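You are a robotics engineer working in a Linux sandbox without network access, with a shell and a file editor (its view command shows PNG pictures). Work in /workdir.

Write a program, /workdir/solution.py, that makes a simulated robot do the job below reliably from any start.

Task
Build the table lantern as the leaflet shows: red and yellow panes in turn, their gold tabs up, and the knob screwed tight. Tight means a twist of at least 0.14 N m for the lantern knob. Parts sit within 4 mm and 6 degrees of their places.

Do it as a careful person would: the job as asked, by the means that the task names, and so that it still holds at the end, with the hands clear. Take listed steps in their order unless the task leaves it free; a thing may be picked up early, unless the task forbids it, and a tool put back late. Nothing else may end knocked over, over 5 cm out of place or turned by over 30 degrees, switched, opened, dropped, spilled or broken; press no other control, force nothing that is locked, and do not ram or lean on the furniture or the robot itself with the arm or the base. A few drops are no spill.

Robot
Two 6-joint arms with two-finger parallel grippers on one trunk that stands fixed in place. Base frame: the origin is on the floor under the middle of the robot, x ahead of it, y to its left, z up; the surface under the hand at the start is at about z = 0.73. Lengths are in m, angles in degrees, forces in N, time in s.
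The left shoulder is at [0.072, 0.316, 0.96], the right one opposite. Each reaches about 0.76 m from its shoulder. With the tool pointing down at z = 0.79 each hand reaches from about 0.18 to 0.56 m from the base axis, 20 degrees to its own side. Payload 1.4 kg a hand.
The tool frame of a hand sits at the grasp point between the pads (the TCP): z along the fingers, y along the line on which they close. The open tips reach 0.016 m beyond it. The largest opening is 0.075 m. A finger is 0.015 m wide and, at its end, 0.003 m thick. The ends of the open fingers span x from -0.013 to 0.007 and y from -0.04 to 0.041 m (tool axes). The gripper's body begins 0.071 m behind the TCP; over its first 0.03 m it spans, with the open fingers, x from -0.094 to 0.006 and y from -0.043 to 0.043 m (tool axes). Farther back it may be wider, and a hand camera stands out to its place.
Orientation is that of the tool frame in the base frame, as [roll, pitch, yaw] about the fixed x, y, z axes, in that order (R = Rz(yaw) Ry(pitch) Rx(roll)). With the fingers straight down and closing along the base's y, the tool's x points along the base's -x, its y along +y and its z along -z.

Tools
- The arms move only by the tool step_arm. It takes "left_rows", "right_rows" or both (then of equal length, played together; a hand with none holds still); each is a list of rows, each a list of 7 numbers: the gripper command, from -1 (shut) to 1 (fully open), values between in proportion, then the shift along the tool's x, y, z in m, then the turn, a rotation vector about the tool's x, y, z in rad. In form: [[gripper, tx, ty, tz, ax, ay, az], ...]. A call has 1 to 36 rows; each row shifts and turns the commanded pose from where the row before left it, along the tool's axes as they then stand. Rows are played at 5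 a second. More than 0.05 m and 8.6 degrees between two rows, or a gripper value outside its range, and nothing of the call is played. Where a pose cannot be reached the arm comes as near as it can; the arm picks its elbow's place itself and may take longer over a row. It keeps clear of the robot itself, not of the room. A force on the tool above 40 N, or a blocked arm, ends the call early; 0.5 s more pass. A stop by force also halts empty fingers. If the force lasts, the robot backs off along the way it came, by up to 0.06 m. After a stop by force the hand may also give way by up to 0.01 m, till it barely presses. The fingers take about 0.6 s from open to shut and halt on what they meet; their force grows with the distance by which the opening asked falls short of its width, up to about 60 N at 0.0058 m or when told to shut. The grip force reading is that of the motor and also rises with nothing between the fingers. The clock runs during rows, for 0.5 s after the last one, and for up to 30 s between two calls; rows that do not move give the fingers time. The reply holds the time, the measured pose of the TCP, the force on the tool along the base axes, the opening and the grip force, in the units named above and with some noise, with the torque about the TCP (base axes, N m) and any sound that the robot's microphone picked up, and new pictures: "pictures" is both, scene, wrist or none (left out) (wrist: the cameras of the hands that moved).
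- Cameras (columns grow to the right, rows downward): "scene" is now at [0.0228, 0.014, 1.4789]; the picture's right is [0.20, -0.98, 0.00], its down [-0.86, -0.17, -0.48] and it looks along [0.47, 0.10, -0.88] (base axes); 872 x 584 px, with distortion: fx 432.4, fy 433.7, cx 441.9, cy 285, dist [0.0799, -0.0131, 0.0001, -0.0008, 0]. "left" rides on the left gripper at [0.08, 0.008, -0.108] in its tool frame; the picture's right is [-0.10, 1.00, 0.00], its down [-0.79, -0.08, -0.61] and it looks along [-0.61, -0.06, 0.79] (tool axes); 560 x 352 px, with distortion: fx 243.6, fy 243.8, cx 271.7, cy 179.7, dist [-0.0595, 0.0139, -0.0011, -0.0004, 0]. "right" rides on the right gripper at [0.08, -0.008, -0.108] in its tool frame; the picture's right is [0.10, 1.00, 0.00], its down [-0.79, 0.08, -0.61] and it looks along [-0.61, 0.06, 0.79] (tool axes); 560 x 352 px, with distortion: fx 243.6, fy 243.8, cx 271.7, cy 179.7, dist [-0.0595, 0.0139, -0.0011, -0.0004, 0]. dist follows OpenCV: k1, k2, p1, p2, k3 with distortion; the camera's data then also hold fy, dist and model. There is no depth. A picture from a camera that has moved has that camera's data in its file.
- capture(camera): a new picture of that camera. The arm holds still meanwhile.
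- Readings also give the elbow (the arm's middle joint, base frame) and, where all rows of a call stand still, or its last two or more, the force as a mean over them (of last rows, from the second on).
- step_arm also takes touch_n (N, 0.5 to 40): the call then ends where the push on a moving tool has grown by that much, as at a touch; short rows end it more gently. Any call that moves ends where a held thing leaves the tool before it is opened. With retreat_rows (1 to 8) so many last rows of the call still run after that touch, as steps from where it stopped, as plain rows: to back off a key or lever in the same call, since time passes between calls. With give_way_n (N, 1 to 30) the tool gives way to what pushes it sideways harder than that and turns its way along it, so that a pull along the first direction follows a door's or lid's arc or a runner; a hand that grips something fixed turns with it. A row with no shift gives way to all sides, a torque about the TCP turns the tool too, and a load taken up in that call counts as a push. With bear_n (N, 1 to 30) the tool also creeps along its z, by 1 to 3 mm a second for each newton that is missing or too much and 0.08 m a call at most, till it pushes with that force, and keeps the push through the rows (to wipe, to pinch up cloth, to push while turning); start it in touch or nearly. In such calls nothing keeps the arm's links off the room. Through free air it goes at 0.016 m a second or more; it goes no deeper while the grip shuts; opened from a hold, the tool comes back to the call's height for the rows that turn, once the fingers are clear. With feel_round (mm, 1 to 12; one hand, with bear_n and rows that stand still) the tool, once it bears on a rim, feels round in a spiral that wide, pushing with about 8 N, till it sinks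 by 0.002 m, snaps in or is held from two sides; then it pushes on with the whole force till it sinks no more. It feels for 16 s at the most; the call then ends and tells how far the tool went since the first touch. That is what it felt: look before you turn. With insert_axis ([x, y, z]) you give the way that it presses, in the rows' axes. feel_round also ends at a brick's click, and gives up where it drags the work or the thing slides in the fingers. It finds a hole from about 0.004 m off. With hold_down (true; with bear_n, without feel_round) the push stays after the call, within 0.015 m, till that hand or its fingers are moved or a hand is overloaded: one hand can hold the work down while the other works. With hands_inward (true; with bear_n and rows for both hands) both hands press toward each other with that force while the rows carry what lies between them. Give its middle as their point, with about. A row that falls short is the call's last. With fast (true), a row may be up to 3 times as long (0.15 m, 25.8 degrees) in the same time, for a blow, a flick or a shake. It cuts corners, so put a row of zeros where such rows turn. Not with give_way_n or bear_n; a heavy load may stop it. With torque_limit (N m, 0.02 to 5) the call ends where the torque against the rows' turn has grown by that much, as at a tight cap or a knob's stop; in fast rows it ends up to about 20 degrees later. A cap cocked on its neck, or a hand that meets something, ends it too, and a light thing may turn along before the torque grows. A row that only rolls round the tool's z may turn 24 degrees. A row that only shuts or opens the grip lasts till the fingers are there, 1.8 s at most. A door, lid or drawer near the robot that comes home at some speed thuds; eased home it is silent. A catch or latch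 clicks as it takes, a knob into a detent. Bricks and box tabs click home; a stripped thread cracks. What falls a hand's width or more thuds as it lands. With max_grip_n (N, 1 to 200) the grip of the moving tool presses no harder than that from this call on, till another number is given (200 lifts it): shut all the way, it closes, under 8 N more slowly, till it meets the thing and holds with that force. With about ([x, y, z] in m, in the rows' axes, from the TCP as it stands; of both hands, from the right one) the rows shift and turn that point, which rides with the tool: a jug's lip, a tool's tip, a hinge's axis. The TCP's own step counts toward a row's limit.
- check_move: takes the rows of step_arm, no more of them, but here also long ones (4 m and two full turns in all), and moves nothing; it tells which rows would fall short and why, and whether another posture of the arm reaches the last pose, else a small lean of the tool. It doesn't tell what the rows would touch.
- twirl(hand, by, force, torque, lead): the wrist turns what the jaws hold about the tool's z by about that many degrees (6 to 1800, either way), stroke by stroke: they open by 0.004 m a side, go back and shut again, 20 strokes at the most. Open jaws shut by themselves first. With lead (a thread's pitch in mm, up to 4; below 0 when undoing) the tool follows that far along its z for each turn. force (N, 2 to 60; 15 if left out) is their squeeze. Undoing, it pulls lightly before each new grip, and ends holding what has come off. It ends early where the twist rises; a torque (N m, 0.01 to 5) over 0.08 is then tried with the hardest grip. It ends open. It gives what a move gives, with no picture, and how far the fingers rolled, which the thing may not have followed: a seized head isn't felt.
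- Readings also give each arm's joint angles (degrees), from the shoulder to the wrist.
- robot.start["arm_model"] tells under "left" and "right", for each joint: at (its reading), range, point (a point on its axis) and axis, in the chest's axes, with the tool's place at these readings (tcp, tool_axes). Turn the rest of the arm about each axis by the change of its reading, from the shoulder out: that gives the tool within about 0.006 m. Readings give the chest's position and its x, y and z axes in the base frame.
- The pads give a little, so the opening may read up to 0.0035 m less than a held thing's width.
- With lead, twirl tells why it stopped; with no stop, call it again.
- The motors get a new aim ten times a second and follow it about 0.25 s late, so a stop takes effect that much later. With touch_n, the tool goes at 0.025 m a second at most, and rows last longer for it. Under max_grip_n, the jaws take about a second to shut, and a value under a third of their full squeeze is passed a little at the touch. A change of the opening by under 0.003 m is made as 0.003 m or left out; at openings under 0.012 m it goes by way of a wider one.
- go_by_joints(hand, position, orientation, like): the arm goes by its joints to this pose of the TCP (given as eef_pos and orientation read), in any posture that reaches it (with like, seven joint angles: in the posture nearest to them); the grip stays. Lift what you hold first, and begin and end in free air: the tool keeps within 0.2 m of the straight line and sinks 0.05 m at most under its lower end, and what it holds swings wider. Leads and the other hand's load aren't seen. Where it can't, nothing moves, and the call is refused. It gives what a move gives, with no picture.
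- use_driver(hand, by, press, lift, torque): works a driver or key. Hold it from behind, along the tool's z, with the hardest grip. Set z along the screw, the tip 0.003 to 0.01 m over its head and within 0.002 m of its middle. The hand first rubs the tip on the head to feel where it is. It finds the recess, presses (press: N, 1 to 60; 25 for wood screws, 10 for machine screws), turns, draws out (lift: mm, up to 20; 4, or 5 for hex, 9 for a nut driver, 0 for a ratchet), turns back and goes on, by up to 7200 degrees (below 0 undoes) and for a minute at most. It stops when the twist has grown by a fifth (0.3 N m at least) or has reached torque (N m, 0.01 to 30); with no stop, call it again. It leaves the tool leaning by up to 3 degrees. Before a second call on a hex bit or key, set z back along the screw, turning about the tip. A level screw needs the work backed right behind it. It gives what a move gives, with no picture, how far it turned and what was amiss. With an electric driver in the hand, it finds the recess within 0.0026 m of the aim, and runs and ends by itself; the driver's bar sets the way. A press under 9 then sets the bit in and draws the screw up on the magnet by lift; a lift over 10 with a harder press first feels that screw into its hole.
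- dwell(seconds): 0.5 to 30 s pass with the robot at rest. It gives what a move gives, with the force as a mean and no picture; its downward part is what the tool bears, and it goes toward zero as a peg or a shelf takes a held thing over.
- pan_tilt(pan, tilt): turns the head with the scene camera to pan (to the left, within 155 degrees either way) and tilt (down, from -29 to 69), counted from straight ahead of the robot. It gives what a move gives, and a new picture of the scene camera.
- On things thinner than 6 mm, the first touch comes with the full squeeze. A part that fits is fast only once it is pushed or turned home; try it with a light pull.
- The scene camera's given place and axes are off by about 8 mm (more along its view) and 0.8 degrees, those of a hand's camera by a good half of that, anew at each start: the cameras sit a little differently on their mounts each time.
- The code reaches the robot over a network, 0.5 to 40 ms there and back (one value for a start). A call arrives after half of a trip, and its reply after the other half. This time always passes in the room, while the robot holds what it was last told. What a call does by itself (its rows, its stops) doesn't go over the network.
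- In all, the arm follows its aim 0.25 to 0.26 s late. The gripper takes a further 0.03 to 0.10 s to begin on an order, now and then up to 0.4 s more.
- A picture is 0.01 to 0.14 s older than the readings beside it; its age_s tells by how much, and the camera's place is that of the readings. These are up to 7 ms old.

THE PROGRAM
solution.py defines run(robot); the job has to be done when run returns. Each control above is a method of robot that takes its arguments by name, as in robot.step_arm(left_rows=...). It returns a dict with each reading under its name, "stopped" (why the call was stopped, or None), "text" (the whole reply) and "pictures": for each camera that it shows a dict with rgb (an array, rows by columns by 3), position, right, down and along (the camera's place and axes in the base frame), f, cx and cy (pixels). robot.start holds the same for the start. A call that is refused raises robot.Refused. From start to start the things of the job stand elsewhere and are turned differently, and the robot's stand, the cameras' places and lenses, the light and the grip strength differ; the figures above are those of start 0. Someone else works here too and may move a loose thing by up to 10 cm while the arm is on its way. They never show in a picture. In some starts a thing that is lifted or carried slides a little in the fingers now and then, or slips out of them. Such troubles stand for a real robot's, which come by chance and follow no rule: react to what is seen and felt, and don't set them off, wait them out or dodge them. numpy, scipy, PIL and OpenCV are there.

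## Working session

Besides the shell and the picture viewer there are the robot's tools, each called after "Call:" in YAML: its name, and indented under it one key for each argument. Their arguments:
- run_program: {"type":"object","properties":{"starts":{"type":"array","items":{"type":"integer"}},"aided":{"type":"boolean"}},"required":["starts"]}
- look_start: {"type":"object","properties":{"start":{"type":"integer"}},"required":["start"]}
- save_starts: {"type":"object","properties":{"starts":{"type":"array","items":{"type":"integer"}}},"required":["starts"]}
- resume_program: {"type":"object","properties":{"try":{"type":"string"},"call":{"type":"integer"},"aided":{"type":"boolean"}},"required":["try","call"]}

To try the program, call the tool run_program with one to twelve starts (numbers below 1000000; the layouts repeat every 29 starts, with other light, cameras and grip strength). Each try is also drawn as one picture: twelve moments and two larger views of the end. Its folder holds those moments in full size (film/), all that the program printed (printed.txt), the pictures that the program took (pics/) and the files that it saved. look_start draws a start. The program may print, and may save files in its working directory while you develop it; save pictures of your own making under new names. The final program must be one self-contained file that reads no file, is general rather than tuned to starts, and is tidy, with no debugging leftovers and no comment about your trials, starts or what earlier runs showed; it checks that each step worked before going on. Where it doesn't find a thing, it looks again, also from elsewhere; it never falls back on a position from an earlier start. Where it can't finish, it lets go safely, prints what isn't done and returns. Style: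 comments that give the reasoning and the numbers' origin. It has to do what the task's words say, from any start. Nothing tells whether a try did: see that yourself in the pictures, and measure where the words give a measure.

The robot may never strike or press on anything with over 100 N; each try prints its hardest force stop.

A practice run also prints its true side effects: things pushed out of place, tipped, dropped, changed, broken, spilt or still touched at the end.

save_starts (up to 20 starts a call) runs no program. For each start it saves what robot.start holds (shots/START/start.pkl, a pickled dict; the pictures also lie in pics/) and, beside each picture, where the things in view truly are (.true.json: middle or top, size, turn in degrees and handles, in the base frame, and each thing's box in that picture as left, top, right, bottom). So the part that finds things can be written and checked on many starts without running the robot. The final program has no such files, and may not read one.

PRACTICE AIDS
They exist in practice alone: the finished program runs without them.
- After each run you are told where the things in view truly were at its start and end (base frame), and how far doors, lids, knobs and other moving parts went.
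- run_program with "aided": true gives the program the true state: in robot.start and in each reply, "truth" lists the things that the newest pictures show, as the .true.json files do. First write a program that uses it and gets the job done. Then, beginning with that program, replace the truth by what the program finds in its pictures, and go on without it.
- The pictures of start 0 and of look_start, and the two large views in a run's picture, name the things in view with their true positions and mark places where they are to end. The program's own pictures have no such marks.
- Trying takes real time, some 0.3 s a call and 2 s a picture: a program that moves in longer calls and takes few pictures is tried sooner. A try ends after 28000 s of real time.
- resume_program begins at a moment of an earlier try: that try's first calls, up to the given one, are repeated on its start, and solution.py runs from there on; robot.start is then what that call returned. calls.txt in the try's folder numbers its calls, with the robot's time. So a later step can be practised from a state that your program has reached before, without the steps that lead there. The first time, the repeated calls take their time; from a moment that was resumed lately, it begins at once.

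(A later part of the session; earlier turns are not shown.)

```bash
cd /workdir; cat src/h_eyes.py
```

```text
# ---------------------------------------------------------------- looking

class Trouble(Exception):
    """A step did not go as planned; the caller looks again and retries or gives up."""

    def __init__(self, message, suspect=None):
        super().__init__(message)
        self.suspect = suspect      # a thing that, seen from near, was not where it was thought to be


class Part(Thing):
    """A thing on the table. It counts as lost until a picture has shown it."""

    def __init__(self, belief, name):
        self.kind = KINDS[name]
        super().__init__(belief, name, self.kind.shape)
        self.lost, self.fitted = True, 0        # fitted: the number of its seat on the lantern, from 1
        self.play = FIXED       # how loosely it lies or sits
        self.haunts = []        # (parent, pose) of seats that it may have dropped into
        self.mirages = []       # places where the head took it to be, and a hand did not find it
        self.tries = []         # (arm, hold) with which it was to be taken
        self.tints = []

    def astray(self):
        """Whether it is lost, or sits on something that is."""
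        return self.lost or isinstance(self.parent, Part) and self.parent.astray()

    def root(self):
        """What carries it on the table, or itself."""
        return self.parent.root() if isinstance(self.parent, Part) else self

    def middle(self):
        return apply(self.world(), self.shape.corners.mean(axis=0))

    def rests(self):
        """Its ways to lie on the table, turned in steps of some 6 mm at its ends, nearest to how it lay."""
        poses = []
        for rest in self.kind.rests:
            upright = tilt_of(rest) < 1 * DEG
            period = self.kind.period * DEG if upright else 2 * np.pi
            radius = np.linalg.norm(apply(rest, self.shape.corners)[:, :2], axis=1).max()
            count = int(period * np.clip(radius, 0.025, 0.14) / (8 * MM)) + 1
            poses += [pose(turn=(upright * yaw_of(self.world()) + period * ((k + 0.5) / count - 0.5)) * Z) @ rest
                      for k in range(count)]
        return poses

    def adrift(self, T, shift, turn):
        """Covariance of its pose T when it may be shifted (mm) and turned (degrees) flat on the table."""
        spins_unseen = self.kind.period == 0 and tilt_of(T) < 45 * DEG
        return doubt([shift, shift, 0.15], [0.05, 0.05, 0 if spins_unseen else turn], inv(T) @ flat(T))

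    def lay(self, T, shift, turn):
        """Notes that it lies on the table at T, give or take so many mm and degrees."""
        self.play = self.adrift(T, 1, 1)
        self.put(None, T, self.adrift(T, shift, turn), self.adrift(T, 4, 10 if self.name == 'knob' else 3))

    def lose(self):
        """Notes that its place is unknown; the last one is kept, to begin the search there."""
        if self.parent and not isinstance(self.parent, Arm):
            self.haunts = self.haunts + [(self.parent, self.T)]
        self.put(None, self.world(), FIXED)
        self.lost = True

    def seat(self, parent, T):
        """Notes that it sits in a seat of the parent. A part that hangs on a rim shows as a slip."""
        shift, turn = ([1, .5, .3], [1.3, .3, .5]) if parent.name == 'rack' else self.kind.joint.play
        self.play = doubt(shift, turn)
        self.put(parent, T, self.play, doubt([2, 2, 5], [2.5, 2.5, 2 * (self.kind.period > 0)]))


class Eyes:
    """What stands where, as the three cameras tell it."""

    TRUNK, GROUND = trunk_shape(), ground_shape()
    HEAD_DOUBT = doubt([5, 5, 12], 0.7)
    ENOUGH = 50             # pixels of outline; less could be matched by chance

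    def __init__(self, robot):
        self.robot = robot
        self.belief = Belief()
        self.arms = self.left, self.right = [Arm(self.belief, robot.start, side) for side in ('left', 'right')]
        self.head = Thing(self.belief, 'scene', T=View(robot.start['pictures']['scene']).read, cover=self.HEAD_DOUBT)
        self.table = pose([0.55, 0, TABLE])     # the middle of its top
        # The large things come first: once found, they explain the pixels in which small ones might be fancied.
        names = ['foot', 'roof', 'crown', 'rack', 'stand', 'leaflet'] + 6 * ['pane'] + 6 * ['post'] + ['candle', 'knob']
        self.things = [Part(self.belief, name) for name in names]
        self.foot, self.roof, self.crown, self.rack, self.stand, self.leaflet = self.things[:6]
        self.panes, self.posts = self.things[6:12], self.things[12:18]
        self.candle, self.knob = self.things[18:]
        for part, holder, seat in zip(self.panes + self.posts, 6 * [self.rack] + 6 * [self.stand], BAYS + COLLARS):
            part.seat(holder, seat)
            part.slip = FIXED

    def other(self, arm):
        return self.arms[arm is self.left]

    def trunk(self):
        """The trunk's pose: it is off its nominal place by as much as the arms' bases are."""
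        return pose(np.mean([arm.base.T[:3, 3] - arm.linkage.base for arm in self.arms], axis=0))

    def held(self, arm):
        return next((thing for thing in self.things if thing.parent is arm), None)

    def known(self):
        """The things whose places are known."""
        return [thing for thing in self.things if not thing.astray()]

    def family(self, thing):
        """A thing and all that sits on it."""
        return [thing] + [each for child in self.things if child.parent is thing for each in self.family(child)]

    @staticmethod
    def skins(things):
        """Points all over these things, in the room."""
        return np.vstack([np.zeros((1, 3))] + [apply(thing.world(), thing.shape.skin) for thing in things])

    def hiders(self, camera, skip):
        """All that may stand between a camera and the things in `skip`, in the camera's frame."""
        back = inv(camera.world())
        hiders = [(thing.shape, back @ thing.world(), 0) for thing in self.known() if thing not in skip]
        for arm in self.arms:
            own = camera.parent is arm
            hiders += [(shape, back @ T, 0.7 * MM if own else 4 * MM) for shape, T in arm.bodies()[:1 if own else None]]
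        return hiders + [(self.TRUNK, back @ self.trunk(), 0)] * (camera is self.head)

    def forecast(self, camera, thing):
        """A thing's pose in a camera's frame, and how that pose depends on the filter's errors."""
        T = thing.world()
        return inv(camera.world()) @ T, adjoint(inv(T)) @ (thing.jacobian() - camera.jacobian())

    @staticmethod
    def joined(things):
        """The things as one shape, in the frame of the first."""
        return Group([(thing.shape, inv(things[0].world()) @ thing.world()) for thing in things])

    def match(self, view, camera, things, share, noise=FIXED, guess=FIXED):
        """Fits things as one in a picture, and learns from it if that share of their outline shows.

        noise is added to the fit's own. guess is added to the doubt of a pose that was itself read off the picture.
        """
        T, jacobian = self.forecast(camera, things[0])
        fit = Fit(view, self.joined(things), T, jacobian @ self.belief.cover @ jacobian.T, self.hiders(camera, things))
        if fit.length >= self.ENOUGH and fit.share >= share:
            step, own_noise = fit.reading()
            self.belief.loosen(things[0].block, guess)
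            self.belief.learn(jacobian, step, own_noise + noise)
        return fit

    def locate(self, views, thing):
        """Matches a thing in (camera, picture) pairs. True: found; False: not there; None: the pictures do not tell."""
        def attempt():
            fits = [self.match(view, camera, [thing], thing.kind.share) for camera, view in views]
            fits = [fit for fit in fits if fit.length >= self.ENOUGH]
            matched = sum(fit.share * fit.length for fit in fits)
            return matched / sum(fit.length for fit in fits) if fits else np.nan, matched

        before = self.belief.save()
        share, matched = attempt()
        if share < 0.8 and thing.slip.any():
            # It may have slipped. A looser fit always gains a little, so it must gain clearly, and not by hiding.
            after = self.belief.save()
            self.belief.restore(before)
            self.belief.loosen(thing.block, thing.slip)
            looser, more = attempt()
            if looser > max(share + 0.07, thing.kind.share + 0.03) and more > 1.05 * matched:
                share = looser
            else:
                self.belief.restore(after)
        if share >= thing.kind.share:
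            for camera, view in views if thing in self.panes else []:
                self.see_colour(view, camera, thing)
            return True
        return False if share < thing.kind.share - 0.12 else None

    def see_colour(self, view, camera, pane):
        """Notes green over red in a pane's ground colour, where neither its frame nor a neighbour blurs into it."""
        T = inv(camera.world()) @ pane.world()
        if 4.3 * MM * abs(unit(T[:3, 3]) @ T[:3, 1]) * view.focal[0] / np.linalg.norm(T[:3, 3]) > 0.6:
            hiders = [(shape, place, margin + 2 * MM) for shape, place, margin in self.hiders(camera, [pane])]
            points, _ = visible_edges(view, self.GROUND, T, hiders)
            red, green, _ = view.smooth[view.index(view.project(apply(T, points)))].T
            pane.tints = pane.tints + list(green / (red + 0.01))

    def picture(self, camera):
        view = View(self.robot.capture(camera=camera.name)['pictures'][camera.name])
        arm = camera.parent
        if arm:
            arm.moved([arm.linkage.joints(view.read @ inv(arm.mount))])
            self.orient(view, camera)
        return view

    def orient(self, view, camera):
        """A hand camera that may be far off is first set right by all things at once, which cannot be mistaken."""
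        things = [thing for thing in self.known() if thing.parent not in self.arms]
        if things and (camera.jacobian() @ self.belief.cover @ camera.jacobian().T)[3:, 3:].trace() > (1.2 * DEG) ** 2:
            self.match(view, camera, things, 0.3, doubt(2.5, 0.5))

    def look(self, cameras, things):
        """Takes pictures and locates the things in them, in this order."""
        views = [(camera, self.picture(camera)) for camera in cameras]
        return {thing: self.locate(views, thing) if thing in self.known() else None for thing in things}

    def see_fingers(self, arm, view):
        """The fingers' outline in the hand's picture tells where the camera sits on its mount."""
        jacobian = np.zeros((6, Belief.SIZE))
        jacobian[:, arm.camera.block] = -adjoint(arm.camera.T)
        fit = Fit(view, jaw_shape(round(arm.gap / MM)), inv(arm.camera.T), jacobian @ self.belief.cover @ jacobian.T, [])
        if fit.share > 0.45:
            self.belief.learn(jacobian, *fit.reading())

    # ------------------------------------------------------------ finding things anew

    def find_table(self):
        """Turns the head to the table and returns its picture. The window's rails look like the far edge, so several distances are tried."""
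        view = View(self.robot.pan_tilt(pan=0, tilt=58)['pictures']['scene'])
        self.head.put(None, view.read, self.HEAD_DOUBT)
        fits = [Fit(view, table_shape(), inv(view.read) @ pose([x, 0, TABLE]), doubt([20, 80, 12], [0.7, 0.7, 2]), self.hiders(self.head, []))
                for x in np.arange(0.42, 0.7, 0.05)]
        best = max(fits, key=lambda fit: fit.share)
        if best.share < 0.4:
            raise Trouble('the table does not show')
        self.table = flat(view.read @ best.pose())
        return view

    def grid(self, step, margin):
        """Places on the table, at least `margin` from its edges."""
        x, y = (np.arange(margin - size / 2, size / 2 - margin, step) for size in TABLE_SIZE)
        return apply(self.table, np.stack(np.broadcast_arrays(x[:, None], y, 0), axis=-1).reshape(-1, 3))

    def find(self, view, camera, thing):
        """Seeks a thing, with all that sits on it, in the seats it has been near and all over the table."""
        family, before, options = self.family(thing), self.belief.save(), []
        shape = self.joined(family)
        search = Search(view, camera.world(), self.grid(7 * MM, -20 * MM), self.hiders(camera, family))
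        others = self.skins([each for each in self.known() if each not in family])
        for parent, T in thing.haunts + [(None, T) for T in search.poses(shape, thing.rests())]:
            if parent:
                thing.seat(parent, T)
                self.belief.loosen(thing.block, thing.slip)
            else:
                thing.lay(T, 5, 10 if thing is self.knob else 4)
            fit = self.match(view, camera, family, thing.kind.share, guess=FIXED if parent else thing.adrift(T, 60, 30))
            filled = 1 if parent else search.fills(apply(fit.pose(), shape.skin))
            apart = parent or thing.shape.distance(apply(inv(thing.world()), others)).min() > -5 * MM
            if camera is self.head and any(np.linalg.norm(thing.middle() - place) < 10 * MM for place in thing.mirages):
                apart = False
            # The shorter an outline, the more of it may be matched by chance.
            if fit.length >= self.ENOUGH and fit.share >= thing.kind.share + 1.3 / np.sqrt(fit.length) and filled > 0.65 and apart:
                options.append((fit.share * filled ** 2 * fit.length ** 0.3, self.belief.save()))
            self.belief.restore(before)
        if options:
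            self.belief.restore(max(options, key=lambda option: option[0])[1])
        return bool(options)

    def survey(self, view, camera):
        """Seeks the lost things in a picture and checks the loose ones; returns those that miss from their places on the table."""
        missing = []
        for thing in self.things:
            if thing.lost:
                self.find(view, camera, thing)
            elif not (thing.fitted or thing.parent in self.arms or thing.astray()):
                if self.locate([(camera, view)], thing) is False and not thing.parent:
                    missing.append(thing)
        return missing
```

```bash
cd /workdir; cat src/i_moves.py
```

```text
# ---------------------------------------------------------------- moving

class Moves(Eyes):
    """Brings the hands to true poses, through friction and sag, and clear of all that is known."""

    # Folded over its own base, an arm hides nothing from the head and keeps off the furniture beside it.
    PARK = np.array([45, -40, 115, 80, 0, 0]) * DEG

    def note(self, arm, reply, path=()):
        """Takes in the readings after a move along a path of joint angles."""
        for each in self.arms:
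            q = each.linkage.joints(read_pose(reply, each.side))
            each.moved([*path[:-1], q] if each is arm else [q])
            each.gap, each.twist = reply[each.side + '_finger_gap'], reply[each.side + '_wrist_torque'][2]
        thing = self.held(arm)
        if thing and abs(arm.gap - arm.span) > 3.2 * MM:
            thing.lose()
            arm.weight = 0.0
            raise Trouble('the %s slipped out of the fingers' % thing.name)

    def play(self, arm, aims, path=(), **options):
        """Commands joint angles, one set to a row; a step that is too long for a row is split."""
        rows = []
        for T in arm.linkage.tool(np.array(aims)):
            way = step_between(arm.command, T)
            for left in range(int(max(np.linalg.norm(way[:3]) / 0.048, np.linalg.norm(way[3:]) / (8.4 * DEG))) + 1, 0, -1):
                step = (step_between(arm.command, T) / left).round(4)       # as the robot reads it, lest the sums drift apart
                rows.append([float(arm.grip), *step.tolist()])
                arm.command = nudge(arm.command, step)
        for first in range(0, len(rows), 36):
            reply = self.robot.step_arm(**{arm.side + '_rows': rows[first:first + 36]}, **options)
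            if reply['stopped'] or 'out of reach' in reply['text']:
                self.note(arm, reply)
                raise Trouble(reply['stopped'] or 'the %s arm fell short' % arm.side)
        self.note(arm, reply, path)

    def follow(self, arm, path):
        """Leads the joints along a list of readings, each by as much as friction and load hold it back.

        A joint that is to stay is aimed at the middle of its friction, where it does not creep.
        Returns how far each joint fell short, and how far it last ran one way.
        """
        anchor, aims, run = arm.q, [], np.zeros(6)
        for q in path:
            step = np.where(np.abs(q - anchor) > 0.07 * DEG, q - anchor, 0)
            run = np.where(step * run < 0, 0, run) + step
            anchor = anchor + step
            lead = np.where(run > 0, arm.lead[1], np.where(run < 0, arm.lead[0], arm.lead.mean(axis=0)))
            lead = lead * (1 - np.array([.5, 0, .4, .6, .4, .4]) * np.exp(-np.abs(run) / (0.25 * DEG)))     # tiny moves meet less of it
            aims.append(np.clip(anchor + lead * arm.friction(q) + arm.weight * arm.sag(q), Linkage.LOW, Linkage.HIGH))
        self.play(arm, aims + aims[-1:], path)
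        return anchor - arm.q, run

    @staticmethod
    def adapt(arm, short, run):
        """Learns from how far the joints fell short after a move through free air."""
        for way, moved in enumerate([run < -1 * DEG, run > 1 * DEG]):
            arm.lead[way] += 0.2 * np.clip(short, -0.4 * DEG, 0.4 * DEG) * moved

    def trace(self, arm, poses):
        """Moves the tool through true poses, of which the first is about the present one."""
        path = arm.joints_for(poses)
        if arm.linkage.room(path[1:]).min() < -1 * DEG:
            raise Trouble('out of reach of the %s arm' % arm.side)
        travel = np.where(np.abs(path[-1] - arm.q) > 0.1 * DEG, np.sign(path[-1] - path[-2]), arm.travel)
        return self.follow(arm, list(arm.joints_for(poses[1:], travel)))

    def line(self, arm, T, pace=10 * MM, free=True):
        """Moves the tool straight to a true pose, by `pace` a row; not free: it may bear on something."""
        start = arm.world()
        way = gap_between(start, T)
        count = int(max(np.linalg.norm(way[:3]) / pace, np.linalg.norm(way[3:]) / (3 * DEG))) + 1
        outcome = self.trace(arm, np.array([pose(start[:3, 3] + share * way[:3], rot(share * way[3:]) @ start[:3, :3])
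                                            for share in np.arange(count + 1) / count]))
        if free:
            self.adapt(arm, *outcome)

    def settle(self, arm, T, points, tolerance, slack=Z):
        """Corrects until points that ride on the tool stand where pose T would put them, less exactly along `slack`.

        A joint that is moved comes to rest some 0.15 degrees off at random, so each correction
        uses only those joints that gain more than they spoil.
        """
        weights, damping, extra = np.eye(3) - 0.7 * np.outer(slack, slack), 0.06 ** 2 * len(points), np.zeros(6)
        for attempt in range(12):
            now = apply(arm.world(), points)
            miss = ((apply(T, points) - now) @ weights).ravel()
            if np.abs(miss).max() < tolerance * (1 + 0.08 * attempt):
                return
            _, pivots, axes = arm.linkage.frames(arm.q)
            levers = (np.cross(axes[:, None], now - pivots[:, None]) @ weights).reshape(6, -1).T
            options = []
            for used in list(itertools.product([0, 1], repeat=6))[1:]:
                A = levers * used
                step = np.linalg.solve(A.T @ A + damping * np.eye(6), A.T @ miss)
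                options.append((np.sum((miss - A @ step) ** 2) + np.sum((0.1 * DEG * A) ** 2) + damping * step @ step, step))
            step = min(options, key=lambda option: option[0])[1]
            sense = np.sign(step)
            step = step + arm.bent(arm.q) - arm.bent(arm.q, np.where(sense, sense, arm.travel))
            step += sense * 0.07 * DEG * (np.abs(step) < 0.07 * DEG)
            before, extra = arm.q, extra * (extra * sense > 0)
            self.follow(arm, [before + step + extra])
            # A joint that stuck is asked for more the next time.
            extra = np.where(np.abs(arm.q - before) < 0.3 * np.abs(step), extra + 0.15 * DEG * sense, 0)

    def relax(self, arm):
        """Takes the strain off the joints where they stand."""
        self.follow(arm, [arm.q])

    def open_jaws(self, arm, opening):
        grip = 2 * opening / JAW_SPAN - 1
        if grip != arm.grip:
            arm.grip = grip
            self.play(arm, [arm.linkage.joints(arm.command)] * 2)

    def shut_jaws(self, arm, squeeze):
        arm.grip = -1.0
        self.play(arm, [arm.linkage.joints(arm.command)] * 3, max_grip_n=squeeze)

    def sync(self, arm):
        """Makes the robot's commanded pose the present one, which rows then count from."""
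        T = arm.linkage.tool(arm.q)
        place, angles = T[:3, 3].round(4), Rotation.from_matrix(T[:3, :3]).as_euler('xyz', degrees=True).round(1)
        reply = self.robot.go_by_joints(hand=arm.side, position=place.tolist(), orientation=angles.tolist())
        arm.command = euler_pose(place, angles)
        self.note(arm, reply)

    # ------------------------------------------------------------ finding a way

    def fixtures(self, skip=None):
        """Points on the robot's trunk and on all things at rest."""
        return np.vstack([apply(self.trunk(), self.TRUNK.skin), self.skins([thing for thing in self.known() if thing.parent not in self.arms and thing is not skip])])

    def obstacles(self, arm):
        """Points on all that this arm must not touch."""
        other = self.other(arm)
        return np.vstack([self.fixtures(), self.skins([thing for thing in self.things if thing.parent is other])]
                         + [apply(T, shape.skin) for shape, T in other.bodies()])

    def clearance(self, arm, q, points, gap=None, laden=True):
        """Distance of the arm and its load from the points, the table and the furniture beside it, up to 60 mm."""
        bodies, thing, least = arm.bodies(q, gap), self.held(arm), 60 * MM
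        if q[2] > 120 * DEG:
            # Folded so far, the hand nears its own upper arm. That distance is exact, and the robot stops at 5 mm.
            upper, at = bodies[2]
            own = min(upper.distance(apply(inv(at) @ T, shape.skin[::3])).min() for shape, T in bodies[:2]) - 8 * MM
            least = least if own > 0 else own
        if thing and laden:
            load = bodies[0][1] @ thing.T
            least = min(least, *(shape.distance(apply(inv(T) @ load, thing.shape.skin)).min() for shape, T in bodies[2:4]))
            bodies.append((thing.shape, load))
        for shape, T in bodies:
            corners = apply(T, shape.corners)
            low, high = corners.min(axis=0), corners.max(axis=0)
            beside = TABLE_SIZE[1] / 2 + 0.1 - np.abs(corners[:, 1] - self.table[1, 3]).max()
            least = min(least, low[2] - TABLE, beside)
            near = points[((points > low - least) & (points < high + least)).all(axis=1)]
            if len(near):
                least = min(least, shape.distance(apply(inv(T), near)).min())
        return least

    @staticmethod
    def between(arm, a, b):
        """Readings from a to b, at most 25 mm and 5 degrees apart at the tool."""
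        T = arm.linkage.tool(np.linspace(a, b, 21))
        turns = Rotation.from_matrix(T[1:, :3, :3] @ T[:-1, :3, :3].transpose(0, 2, 1)).magnitude()
        count = 20 * max(np.linalg.norm(np.diff(T[:, :3, 3], axis=0), axis=1).max() / (25 * MM), turns.max() / (5 * DEG))
        return list(np.linspace(a, b, int(count) + 2)[1:])

    def route(self, arm, goal):
        """Readings that lead to the goal clear of everything: straight in the joints, or by raised poses."""
        points, ends = self.obstacles(arm), [arm.q, goal]
        margins = [(self.clearance(arm, q, points) - 2 * MM, arm.world(q)[:3, 3]) for q in ends]

        def free(a, b):
            # On the move the tool is up to 15 mm off its way; near the ends the way may be as tight as they are.
            for q in self.between(arm, a, b):
                here = arm.world(q)[:3, 3]
                needed = min(22 * MM, *(margin + 0.1 * np.linalg.norm(here - place) for margin, place in margins))
                if self.clearance(arm, q, points) < needed:
                    return False
            return True

        # Chains of stops grow from both ends in turn, upward at first and ever more at random, until two meet.
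        random, trees = np.random.default_rng(0), [[[q]] for q in ends]
        for attempt in range(300):
            side = attempt % 2
            chain = trees[side][-1]
            for other in sorted(trees[1 - side], key=len)[:4]:
                if free(chain[-1], other[-1]):
                    stops = (other + chain[::-1]) if side else (chain + other[::-1])
                    return [q for a, b in zip(stops, stops[1:]) for q in self.between(arm, a, b) + [b]]
            tree, wild = trees[1 - side], min(1, attempt / 12)
            for _ in range(30):
                chain = tree[random.integers(len(tree))]
                T = arm.world(chain[-1])
                T = pose(T[:3, 3] + random.uniform(0.02, 0.1) * Z + wild * (random.normal(0, 0.04, 3) - 0.02 * X),
                         rot(wild * random.normal(0, 0.15, 3)) @ T[:3, :3])
                q = arm.joints_for(T)
                if arm.linkage.room(q) > 2 * DEG and T[2, 3] < 1.25 and free(chain[-1], q):
                    tree.append(chain + [q])
                    break
        raise Trouble('no free way for the %s arm' % arm.side)

    def travel(self, arm, T):
        q = arm.joints_for(T)
        if arm.linkage.room(q) < -1 * DEG:
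            raise Trouble('out of reach of the %s arm' % arm.side)
        self.adapt(arm, *self.follow(arm, self.route(arm, q)))

    def back_off(self, arm):
        """Lifts the hand straight up, as far as it can, until it and its load are clear of the parts."""
        points = self.fixtures()
        for _ in range(7):
            T = raised(arm.world(), 30 * MM)
            gains = self.clearance(arm, arm.q, points) < 12 * MM and T[2, 3] < 1.08
            if gains and arm.linkage.room(arm.joints_for(T)) > 0:
                self.line(arm, T, 5 * MM, free=False)

    def park(self, arm):
        """Folds the arm away, though less far if its load needs the room."""
        points = self.obstacles(arm)
        options = [self.PARK * [np.sign(arm.linkage.base[1]), 1, 1, 1, 1, 1] + ahead * DEG * np.array([0, 1, -.7, -.3, 0, 0]) for ahead in (0, 15, 30, 45)]
        q = max(options, key=lambda q: min(self.clearance(arm, q, points), 30 * MM))
        if np.abs(arm.q - q).max() > 3 * DEG:
            self.follow(arm, self.route(arm, q))

    # ------------------------------------------------------------ posting a hand's camera

    def watch(self, arm, target, dip, across=None, busy=(), wanted=()):
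        """Posts an idle arm where its camera sees a place from about `dip` above; False if it cannot.

        across: a heading that the line of sight should cross; busy: (shape, pose) pairs to keep clear of;
        wanted: points that should not be hidden.
        """
        tools = [arm.world()]
        for facing, slope, distance in itertools.product(AROUND, (-25, -15, -5, 5, 15), np.arange(0.23, 0.5, 0.05)):
            down = dip + slope * DEG
            sight = np.cos(down) * heading(facing * DEG) - np.sin(down) * Z
            # The camera sees past the fingers best some 18 degrees off the tool's axis.
            tools.append(grasp(target - distance * sight, facing * DEG, 72 * DEG - down) @ pose(-arm.mount[:3, 3]))
        tools = np.array(tools)
        q, cameras = arm.joints_for(tools), tools @ arm.mount
        sights = target - cameras[:, :3, 3]
        # Near is sharp; the elbow should stay over the robot's own platform; staying put saves a move.
        merits = -2 * np.abs(np.linalg.norm(sights, axis=1) - 0.27) - 0.7 * np.abs(np.arcsin(-unit(sights)[:, 2]) - dip)
        merits -= 0.3 * np.maximum(np.sign(arm.linkage.base[1]) * q[:, 0], 0) + 0.3 * np.maximum(-q[:, 1], 0)
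        if across is not None:
            merits += np.abs(np.sin(np.arctan2(sights[:, 1], sights[:, 0]) - across))
        x, y, z = apply(inv(cameras[0]), target)
        merits[0] += 0.12 if abs(x) < 0.35 * z and -0.55 * z < y < -0.1 * z and z < 0.5 else -np.inf
        merits[arm.linkage.room(q) < 3 * DEG] = -np.inf
        points = np.vstack([self.obstacles(arm)] + [apply(T, shape.skin) for shape, T in busy])
        screens = Group([(thing.shape, thing.world()) for thing in self.known() if thing.parent not in self.arms] + [(self.TRUNK, self.trunk())])
        best, best_merit = None, -np.inf
        for each in np.argsort(-merits):
            if merits[each] <= best_merit:
                break
            # What stands within a hand's breadth of the target belongs to the view.
            blocked, *hidden = screens.hides(np.array([target - 0.13 * unit(sights[each]), *wanted]), cameras[each, :3, 3], 3 * MM)
            merit = merits[each] - 0.6 * sum(hidden) / max(len(hidden), 1)
            if not blocked and merit > best_merit and self.clearance(arm, q[each], points, JAW_SPAN) > (40 if each else 33) * MM:
                best, best_merit = each, merit
        if best is None:
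            return False
        if best:
            self.travel(arm, tools[best])
        self.open_jaws(arm, JAW_SPAN)
        return True

    def peer(self, target, dip=55 * DEG, across=None):
        """Looks down on a place with the nearest idle hand that can, and checks all that shows."""
        for arm in sorted(self.arms, key=lambda arm: np.linalg.norm(arm.linkage.base - target)):
            if not self.held(arm) and self.watch(arm, target, dip, across):
                view = self.picture(arm.camera)
                self.survey(view, arm.camera)
                return view, arm.camera
        return None
```

```bash
cd /workdir; cat src/j_hands.py
```

```text
# ---------------------------------------------------------------- taking, fitting and setting down

# hold: the tool's pose in the part's frame; goal: which of the goals on offer.
Plan = namedtuple('Plan', 'arm grip hold goal')


class Hands(Moves):
    """Picks parts up and brings them into their seats or onto the table."""

    # The corners of the hand that come nearest to the table: fingertips, body, camera.
    KEEL = mm((6, 0, 15), (-7, 0, 15), (-94, 0, -65), (92, 0, -95), (111, 0, -120))
    HOVER = 70 * MM         # the look before a grasp is from this high, where the fingers clear a post's top
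    LEAD_IN = 15 * MM       # a part is brought to this height over its first touch

    # ------------------------------------------------------------ choosing how

    def ease(self, arm, grip, poses, heights):
        """How well an arm can have each hold on a part at these poses and heights, in radians; -inf: not at all."""
        tools = poses[..., None, :, :] @ grip.holds
        true = inv(arm.shift()) @ tools
        room = np.min([arm.linkage.room(arm.linkage.joints(backed(true, h)) - arm.errors[0]) for h in heights], axis=0)
        lowest = (tools[..., 2, :3] @ self.KEEL.T).min(axis=-1) + tools[..., 2, 3] + heights[0]
        able = (room > 2 * DEG) & (lowest > TABLE + 1.5 * MM) & (np.abs(tools[..., 2, 1]) < 0.47)
        lean = np.abs(np.arccos(-tools[..., 2, 2].clip(-1, 1)) - grip.tilt * DEG)
        return np.where(able, np.minimum(room, 15 * DEG) + 0.1 * room - 0.25 * lean, -np.inf)

    def ways(self, thing, T):
        """(arm, grip, ease of each hold) for taking a thing that stands at T (... x 4 x 4, all upright or all lying)."""
        grips = thing.kind.grips if T[..., 2, 2].mean() > 0.7 else thing.kind.side_grips
        return [(arm, grip, self.ease(arm, grip, T, (0, self.HOVER))) for arm in self.arms for grip in grips]

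    def present_ways(self, thing):
        """The ways to take a thing as it stands now; a thing in the hand stays there."""
        if thing.parent in self.arms:
            return [(thing.parent, thing.parent.holding._replace(holds=inv(thing.T)[None]), np.array([20 * DEG]))]
        return [(arm, grip._replace(holds=grip.holds[take > -np.inf]), take[take > -np.inf]) for arm, grip, take in self.ways(thing, thing.world())]

    def heights(self, thing):
        """The heights over its seat at which a part must be within reach."""
        joint = thing.kind.joint
        return np.linspace(joint.rest, joint.entry + self.LEAD_IN, 3)

    def prospect(self, ways, goals, heights):
        """The ease of the best way to one of the goals, by reach alone."""
        return np.max([np.minimum(take, self.ease(arm, grip, goals, heights).max(axis=-2)).max(axis=-1, initial=-np.inf)
                       for arm, grip, take in ways], axis=0)

    def choose(self, thing, goals, heights, worth=0):
        """The plan that leaves the joints most room and the hand clear at both ends, or None."""
        options = []
        for arm, grip, take in self.present_ways(thing):
            put = self.ease(arm, grip, goals, heights)
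            merits = np.minimum(take, put) + 0.3 * (take + put) + np.reshape(worth, (-1, 1))
            # What has been tried in vain counts for less each time.
            for hold in [hold for tried, hold in thing.tries if tried is arm]:
                merits -= 8 * DEG * np.exp(-((grip.holds - hold)[:, :3, :3] ** 2).sum(axis=(1, 2)) / (20 * DEG) ** 2)
            options += [(merits[goal, hold], Plan(arm, grip, grip.holds[hold], goal)) for goal, hold in np.argwhere(np.isfinite(merits))]
        points, rooms = self.fixtures(thing), {}

        def room(plan, T, heights):
            tool = T @ plan.hold
            key = (plan.arm, plan.grip.opening, heights[-1], (tool.round(3) + 0.0).tobytes())
            if key not in rooms:
                rooms[key] = min(self.clearance(plan.arm, plan.arm.joints_for(backed(tool, h)), points, plan.grip.opening, False)
                                 for h in heights)
            return rooms[key]

        # Up to 8 mm, each millimetre of room for the hand counts like a degree and a half of the joints'.
        best, best_merit = None, -np.inf
        for merit, plan in sorted(options, key=lambda option: -option[0]):
            if merit < best_merit or len(rooms) > 1200:
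                break
            at_take = 8 * MM if thing.parent is plan.arm else room(plan, thing.world(), np.linspace(0, self.HOVER, 3))
            if at_take > 0.5 * MM:
                both = np.minimum([at_take, room(plan, goals[plan.goal], heights)], 8 * MM)
                merit -= 1.5 * DEG * (16 - both.sum() / MM)
                if both.min() > 0.5 * MM and merit > best_merit:
                    best, best_merit = plan, merit
        return best

    def free_poses(self, thing, rest, step, turns):
        """Poses in which a thing can rest on the table clear of all others, with these headings."""
        corners = apply(rest, thing.shape.corners)
        places = self.grid(step, 0)
        poses = np.array([pose(place, turn * Z) for place in places[places[:, 0] < 0.62] for turn in turns])
        others = self.fixtures(thing)
        rim = corners[ConvexHull(corners[:, :2]).vertices]
        rim = np.vstack([rim, (rim + np.roll(rim, 1, axis=0)) / 2, rim / 2])
        rims = rim @ poses[:, :3, :3].transpose(0, 2, 1) + poses[:, None, :3, 3]
        clear = cKDTree(others[others[:, 2] < TABLE + 0.2, :2]).query(rims[..., :2], distance_upper_bound=0.02)[0].min(axis=1) > 15 * MM
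        on_top = (np.abs(apply(inv(self.table), rims)[..., :2]) < TABLE_SIZE / 2 - 10 * MM).all(axis=(1, 2))
        return poses[clear & on_top] @ rest

    # ------------------------------------------------------------ doing it

    def marks(self):
        """The large things at rest, by which the cameras keep their bearings."""
        return [thing for thing in self.things[:6] if thing.parent not in self.arms]

    def confirm(self, cameras, things):
        """Looks at the things and at the large ones around; one that is not there ends the step."""
        seen = self.look(cameras, [mark for mark in self.marks() if mark not in things] + things)
        for thing in things:
            if seen[thing] is False:
                raise Trouble('the %s is not where it was' % thing.name, thing)
        return seen

    def inspect(self, arm, things):
        """Looks with the hand's own camera, which cannot judge distance well, and with the two others across it."""
        return self.confirm([self.other(arm).camera, arm.camera, self.head], things)

    def post(self, arm, thing, hold, poses, heights):
        """Posts the other arm clear of this one's work at the poses, where it sees the last from the side."""
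        stops = [raised(T, h) for T in poses for h in (0, heights[-1], self.HOVER)]
        busy = [body for T in stops for body in arm.bodies(arm.joints_for(T @ hold), 60 * MM) + [(thing.shape, T)]]
        target = poses[-1][:3, 3] + (heights[-1] + 0.01) * Z
        tips = thing.kind.joint.points if thing.kind.joint else TIP
        wanted = [point for h in mm(-8, 5, 20) for point in apply(raised(poses[-1], heights[-1] + h), tips)]
        return self.watch(self.other(arm), target, 25 * DEG, yaw_of(poses[-1] @ hold), busy, wanted)

    def fetch(self, thing, plan, goal, heights):
        """Takes a thing, unless it is in the hand, and holds it over the goal, with the other hand looking on."""
        arm = plan.arm
        posted = self.post(arm, thing, plan.hold, [thing.world(), goal], heights)
        if not posted:
            self.park(self.other(arm))
        if thing.parent is not arm:
            self.take(thing, plan)
        self.travel(arm, raised(goal, heights[-1]) @ inv(thing.T))
        if not posted:
            self.post(arm, thing, plan.hold, [goal], heights)

    def take(self, thing, plan):
        arm, grip, hold, _ = plan
        holder = [thing.parent] if thing.parent else []
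        thing.tries = thing.tries + [(arm, hold)]
        self.open_jaws(arm, grip.opening)
        self.travel(arm, backed(thing.world() @ hold, self.HOVER))
        # Many like pictures from afar share their errors, and leave the filter surer than it should be.
        self.belief.loosen(thing.block, 0.5 * thing.play)
        seen = self.confirm([arm.camera], holder + [thing])[thing]
        self.line(arm, backed(thing.world() @ hold, 25 * MM))
        if not self.confirm([arm.camera], holder + [thing])[thing] and not seen:
            raise Trouble('the %s does not show clearly' % thing.name, thing)
        self.line(arm, thing.world() @ hold, 5 * MM)
        self.settle(arm, thing.world() @ hold, mm((0, -20, 8), (0, 20, 8)), 1.2 * MM)
        self.relax(arm)
        self.shut_jaws(arm, grip.squeeze)
        # The pads give about a millimetre.
        if abs(arm.gap + 1.2 * MM - grip.width) > 3 * MM:
            self.open_jaws(arm, grip.opening)
            raise Trouble('the fingers did not close on the %s' % thing.name, thing)
        rise = thing.kind.joint.entry + self.LEAD_IN if thing.parent in self.family(self.foot) else thing.kind.rise
        self.grasped(thing, plan)
        self.line(arm, (raised if holder else backed)(arm.world(), rise), 4 * MM)

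    def grasped(self, thing, plan):
        """Notes that a thing is in the hand. The pads centre it and square it to themselves, but it may pivot between them."""
        arm, grip, hold, _ = plan
        thing.haunts = [(thing.parent, thing.T)] if thing.parent else []
        arm.holding, arm.span, arm.weight = grip, arm.gap, thing.kind.weight
        # This frame has y across the pads and z along the thing.
        jaws = pose(apply(hold, PAD[:3, 3]), np.c_[np.cross(hold[:3, 1], Z), hold[:3, 1], Z])
        thing.pass_to(arm, doubt([.5, 4, .5], [4, 1.5, 4 if grip.flat else 1], jaws), doubt([3, 0, 3], [0, 7, 2 * (not grip.flat)], jaws))
        set_by_pads = [1, 3, 5][:2 + grip.flat]
        jacobian = np.zeros((len(set_by_pads), Belief.SIZE))
        jacobian[:, thing.block] = adjoint(inv(jaws))[set_by_pads]
        self.belief.learn(jacobian, -jacobian[:, thing.block] @ step_between(inv(hold), thing.T),
                          np.diag(spread(0.3, [.5, 0, .4])[set_by_pads] ** 2))

    def let_go(self, arm):
        """Opens the hand on a thing that already counts as resting, and lifts it clear."""
        arm.weight = 0.0
        self.relax(arm)
        self.open_jaws(arm, arm.holding.opening)
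        self.line(arm, backed(arm.world(), 30 * MM), 5 * MM)
        self.back_off(arm)

    def put_down(self, thing, goal):
        arm = thing.parent
        self.inspect(arm, [thing])
        # Aimed a little under the table, the soft arm gives the load up to it.
        self.line(arm, raised(goal, -1 * MM - 0.4 * MM * arm.weight) @ inv(thing.T), 3 * MM, free=False)
        thing.lay(pose([*thing.world()[:2, 3], goal[2, 3]], goal[:3, :3]), 3, 3)
        self.let_go(arm)
        self.inspect(arm, [thing])

    def sink(self, thing, base, seat):
        """Lowers a part toward its seat as long as it goes; True if it gets there.

        Pressed hard onto a rim, a leaning tool skids off. So each step asks for little more than the
        part has reached, and only the middle of a long way, where it is guided, is gone in strides.
        """
        arm, joint = thing.parent, thing.kind.joint

        def height():
            return (inv(base.world() @ seat) @ thing.world())[2, 3]

        push = 0.0
        while height() > joint.rest + 1 * MM:
            before = height()
            if before > joint.entry - 2 * MM:
                way = before - joint.entry + 4 * MM
                self.follow(arm, [arm.q + share * (way + push) * arm.stoop(thing.world()[:3, 3])[0] for share in (0.3, 0.6, 0.8, 1)])
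                through = height() < joint.entry - 2 * MM
            else:
                way = min(np.clip(min(2 * (joint.entry - before), before - 16 * MM), 6 * MM, 40 * MM), before - joint.rest + 1.5 * MM)
                self.line(arm, raised(base.world() @ seat, before - way - push) @ inv(thing.T), max(2 * MM, way / 8), free=False)
                through = height() < before - 0.4 * way
            # Friction alone may hold the arm up by 5 mm. So much more is only 1 to 2 N, and tells that from a rim.
            if push and not through:
                break
            push = 0.0 if through else 5 * MM
        return height() < joint.rest + 2.5 * MM

    def insert(self, thing, base, seat):
        """Brings a held part into its seat on the base, and lets go once the cameras see it there.

        Each joint that moves lands 0.3 degrees off, which is 2 mm at the tip. So the part is lined up on the arc
        that the shoulder alone will lower it along, and the other joints stand still until it has entered.
        """
        arm, joint = thing.parent, thing.kind.joint

        def aim(height):
            mouth = raised(base.world() @ seat, joint.entry - 0.5 * MM)
            change, way = arm.stoop(mouth[:3, 3])
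            return arm.world(arm.joints_for(mouth @ inv(thing.T)) - height * change), way

        thing.haunts = thing.haunts[:1] + [(base, seat)]
        self.inspect(arm, [base, thing])
        # The cameras are least sure along the hand's line of sight, so a miss is followed by tries along it.
        for offset in mm(0, 0, 1.3, -1.3, 2.5, -2.5):
            self.line(arm, aim(5 * MM)[0], 4 * MM)
            self.inspect(arm, [base, thing])
            T, way = aim(4 * MM)
            self.settle(arm, pose(offset * heading(yaw_of(T))) @ T, apply(thing.T, joint.points), joint.tolerance, way)
            for _ in range(2):
                if not self.sink(thing, base, seat):
                    break
                # A part that is pushed up in the fingers, or passes beside its seat, lets the hand sink all the same.
                self.inspect(arm, [base, thing])
                x, y, z = (inv(base.world() @ seat) @ thing.world())[:3, 3]
                if z < joint.rest + 2.5 * MM and np.hypot(x, y) < 6 * MM:
                    thing.seat(base, seat)
                    self.let_go(arm)
                    self.inspect(arm, [base, thing])
                    return
            self.belief.loosen(thing.block, 0.1 * thing.slip)
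        raise Trouble('the %s does not go into its seat' % thing.name)
```

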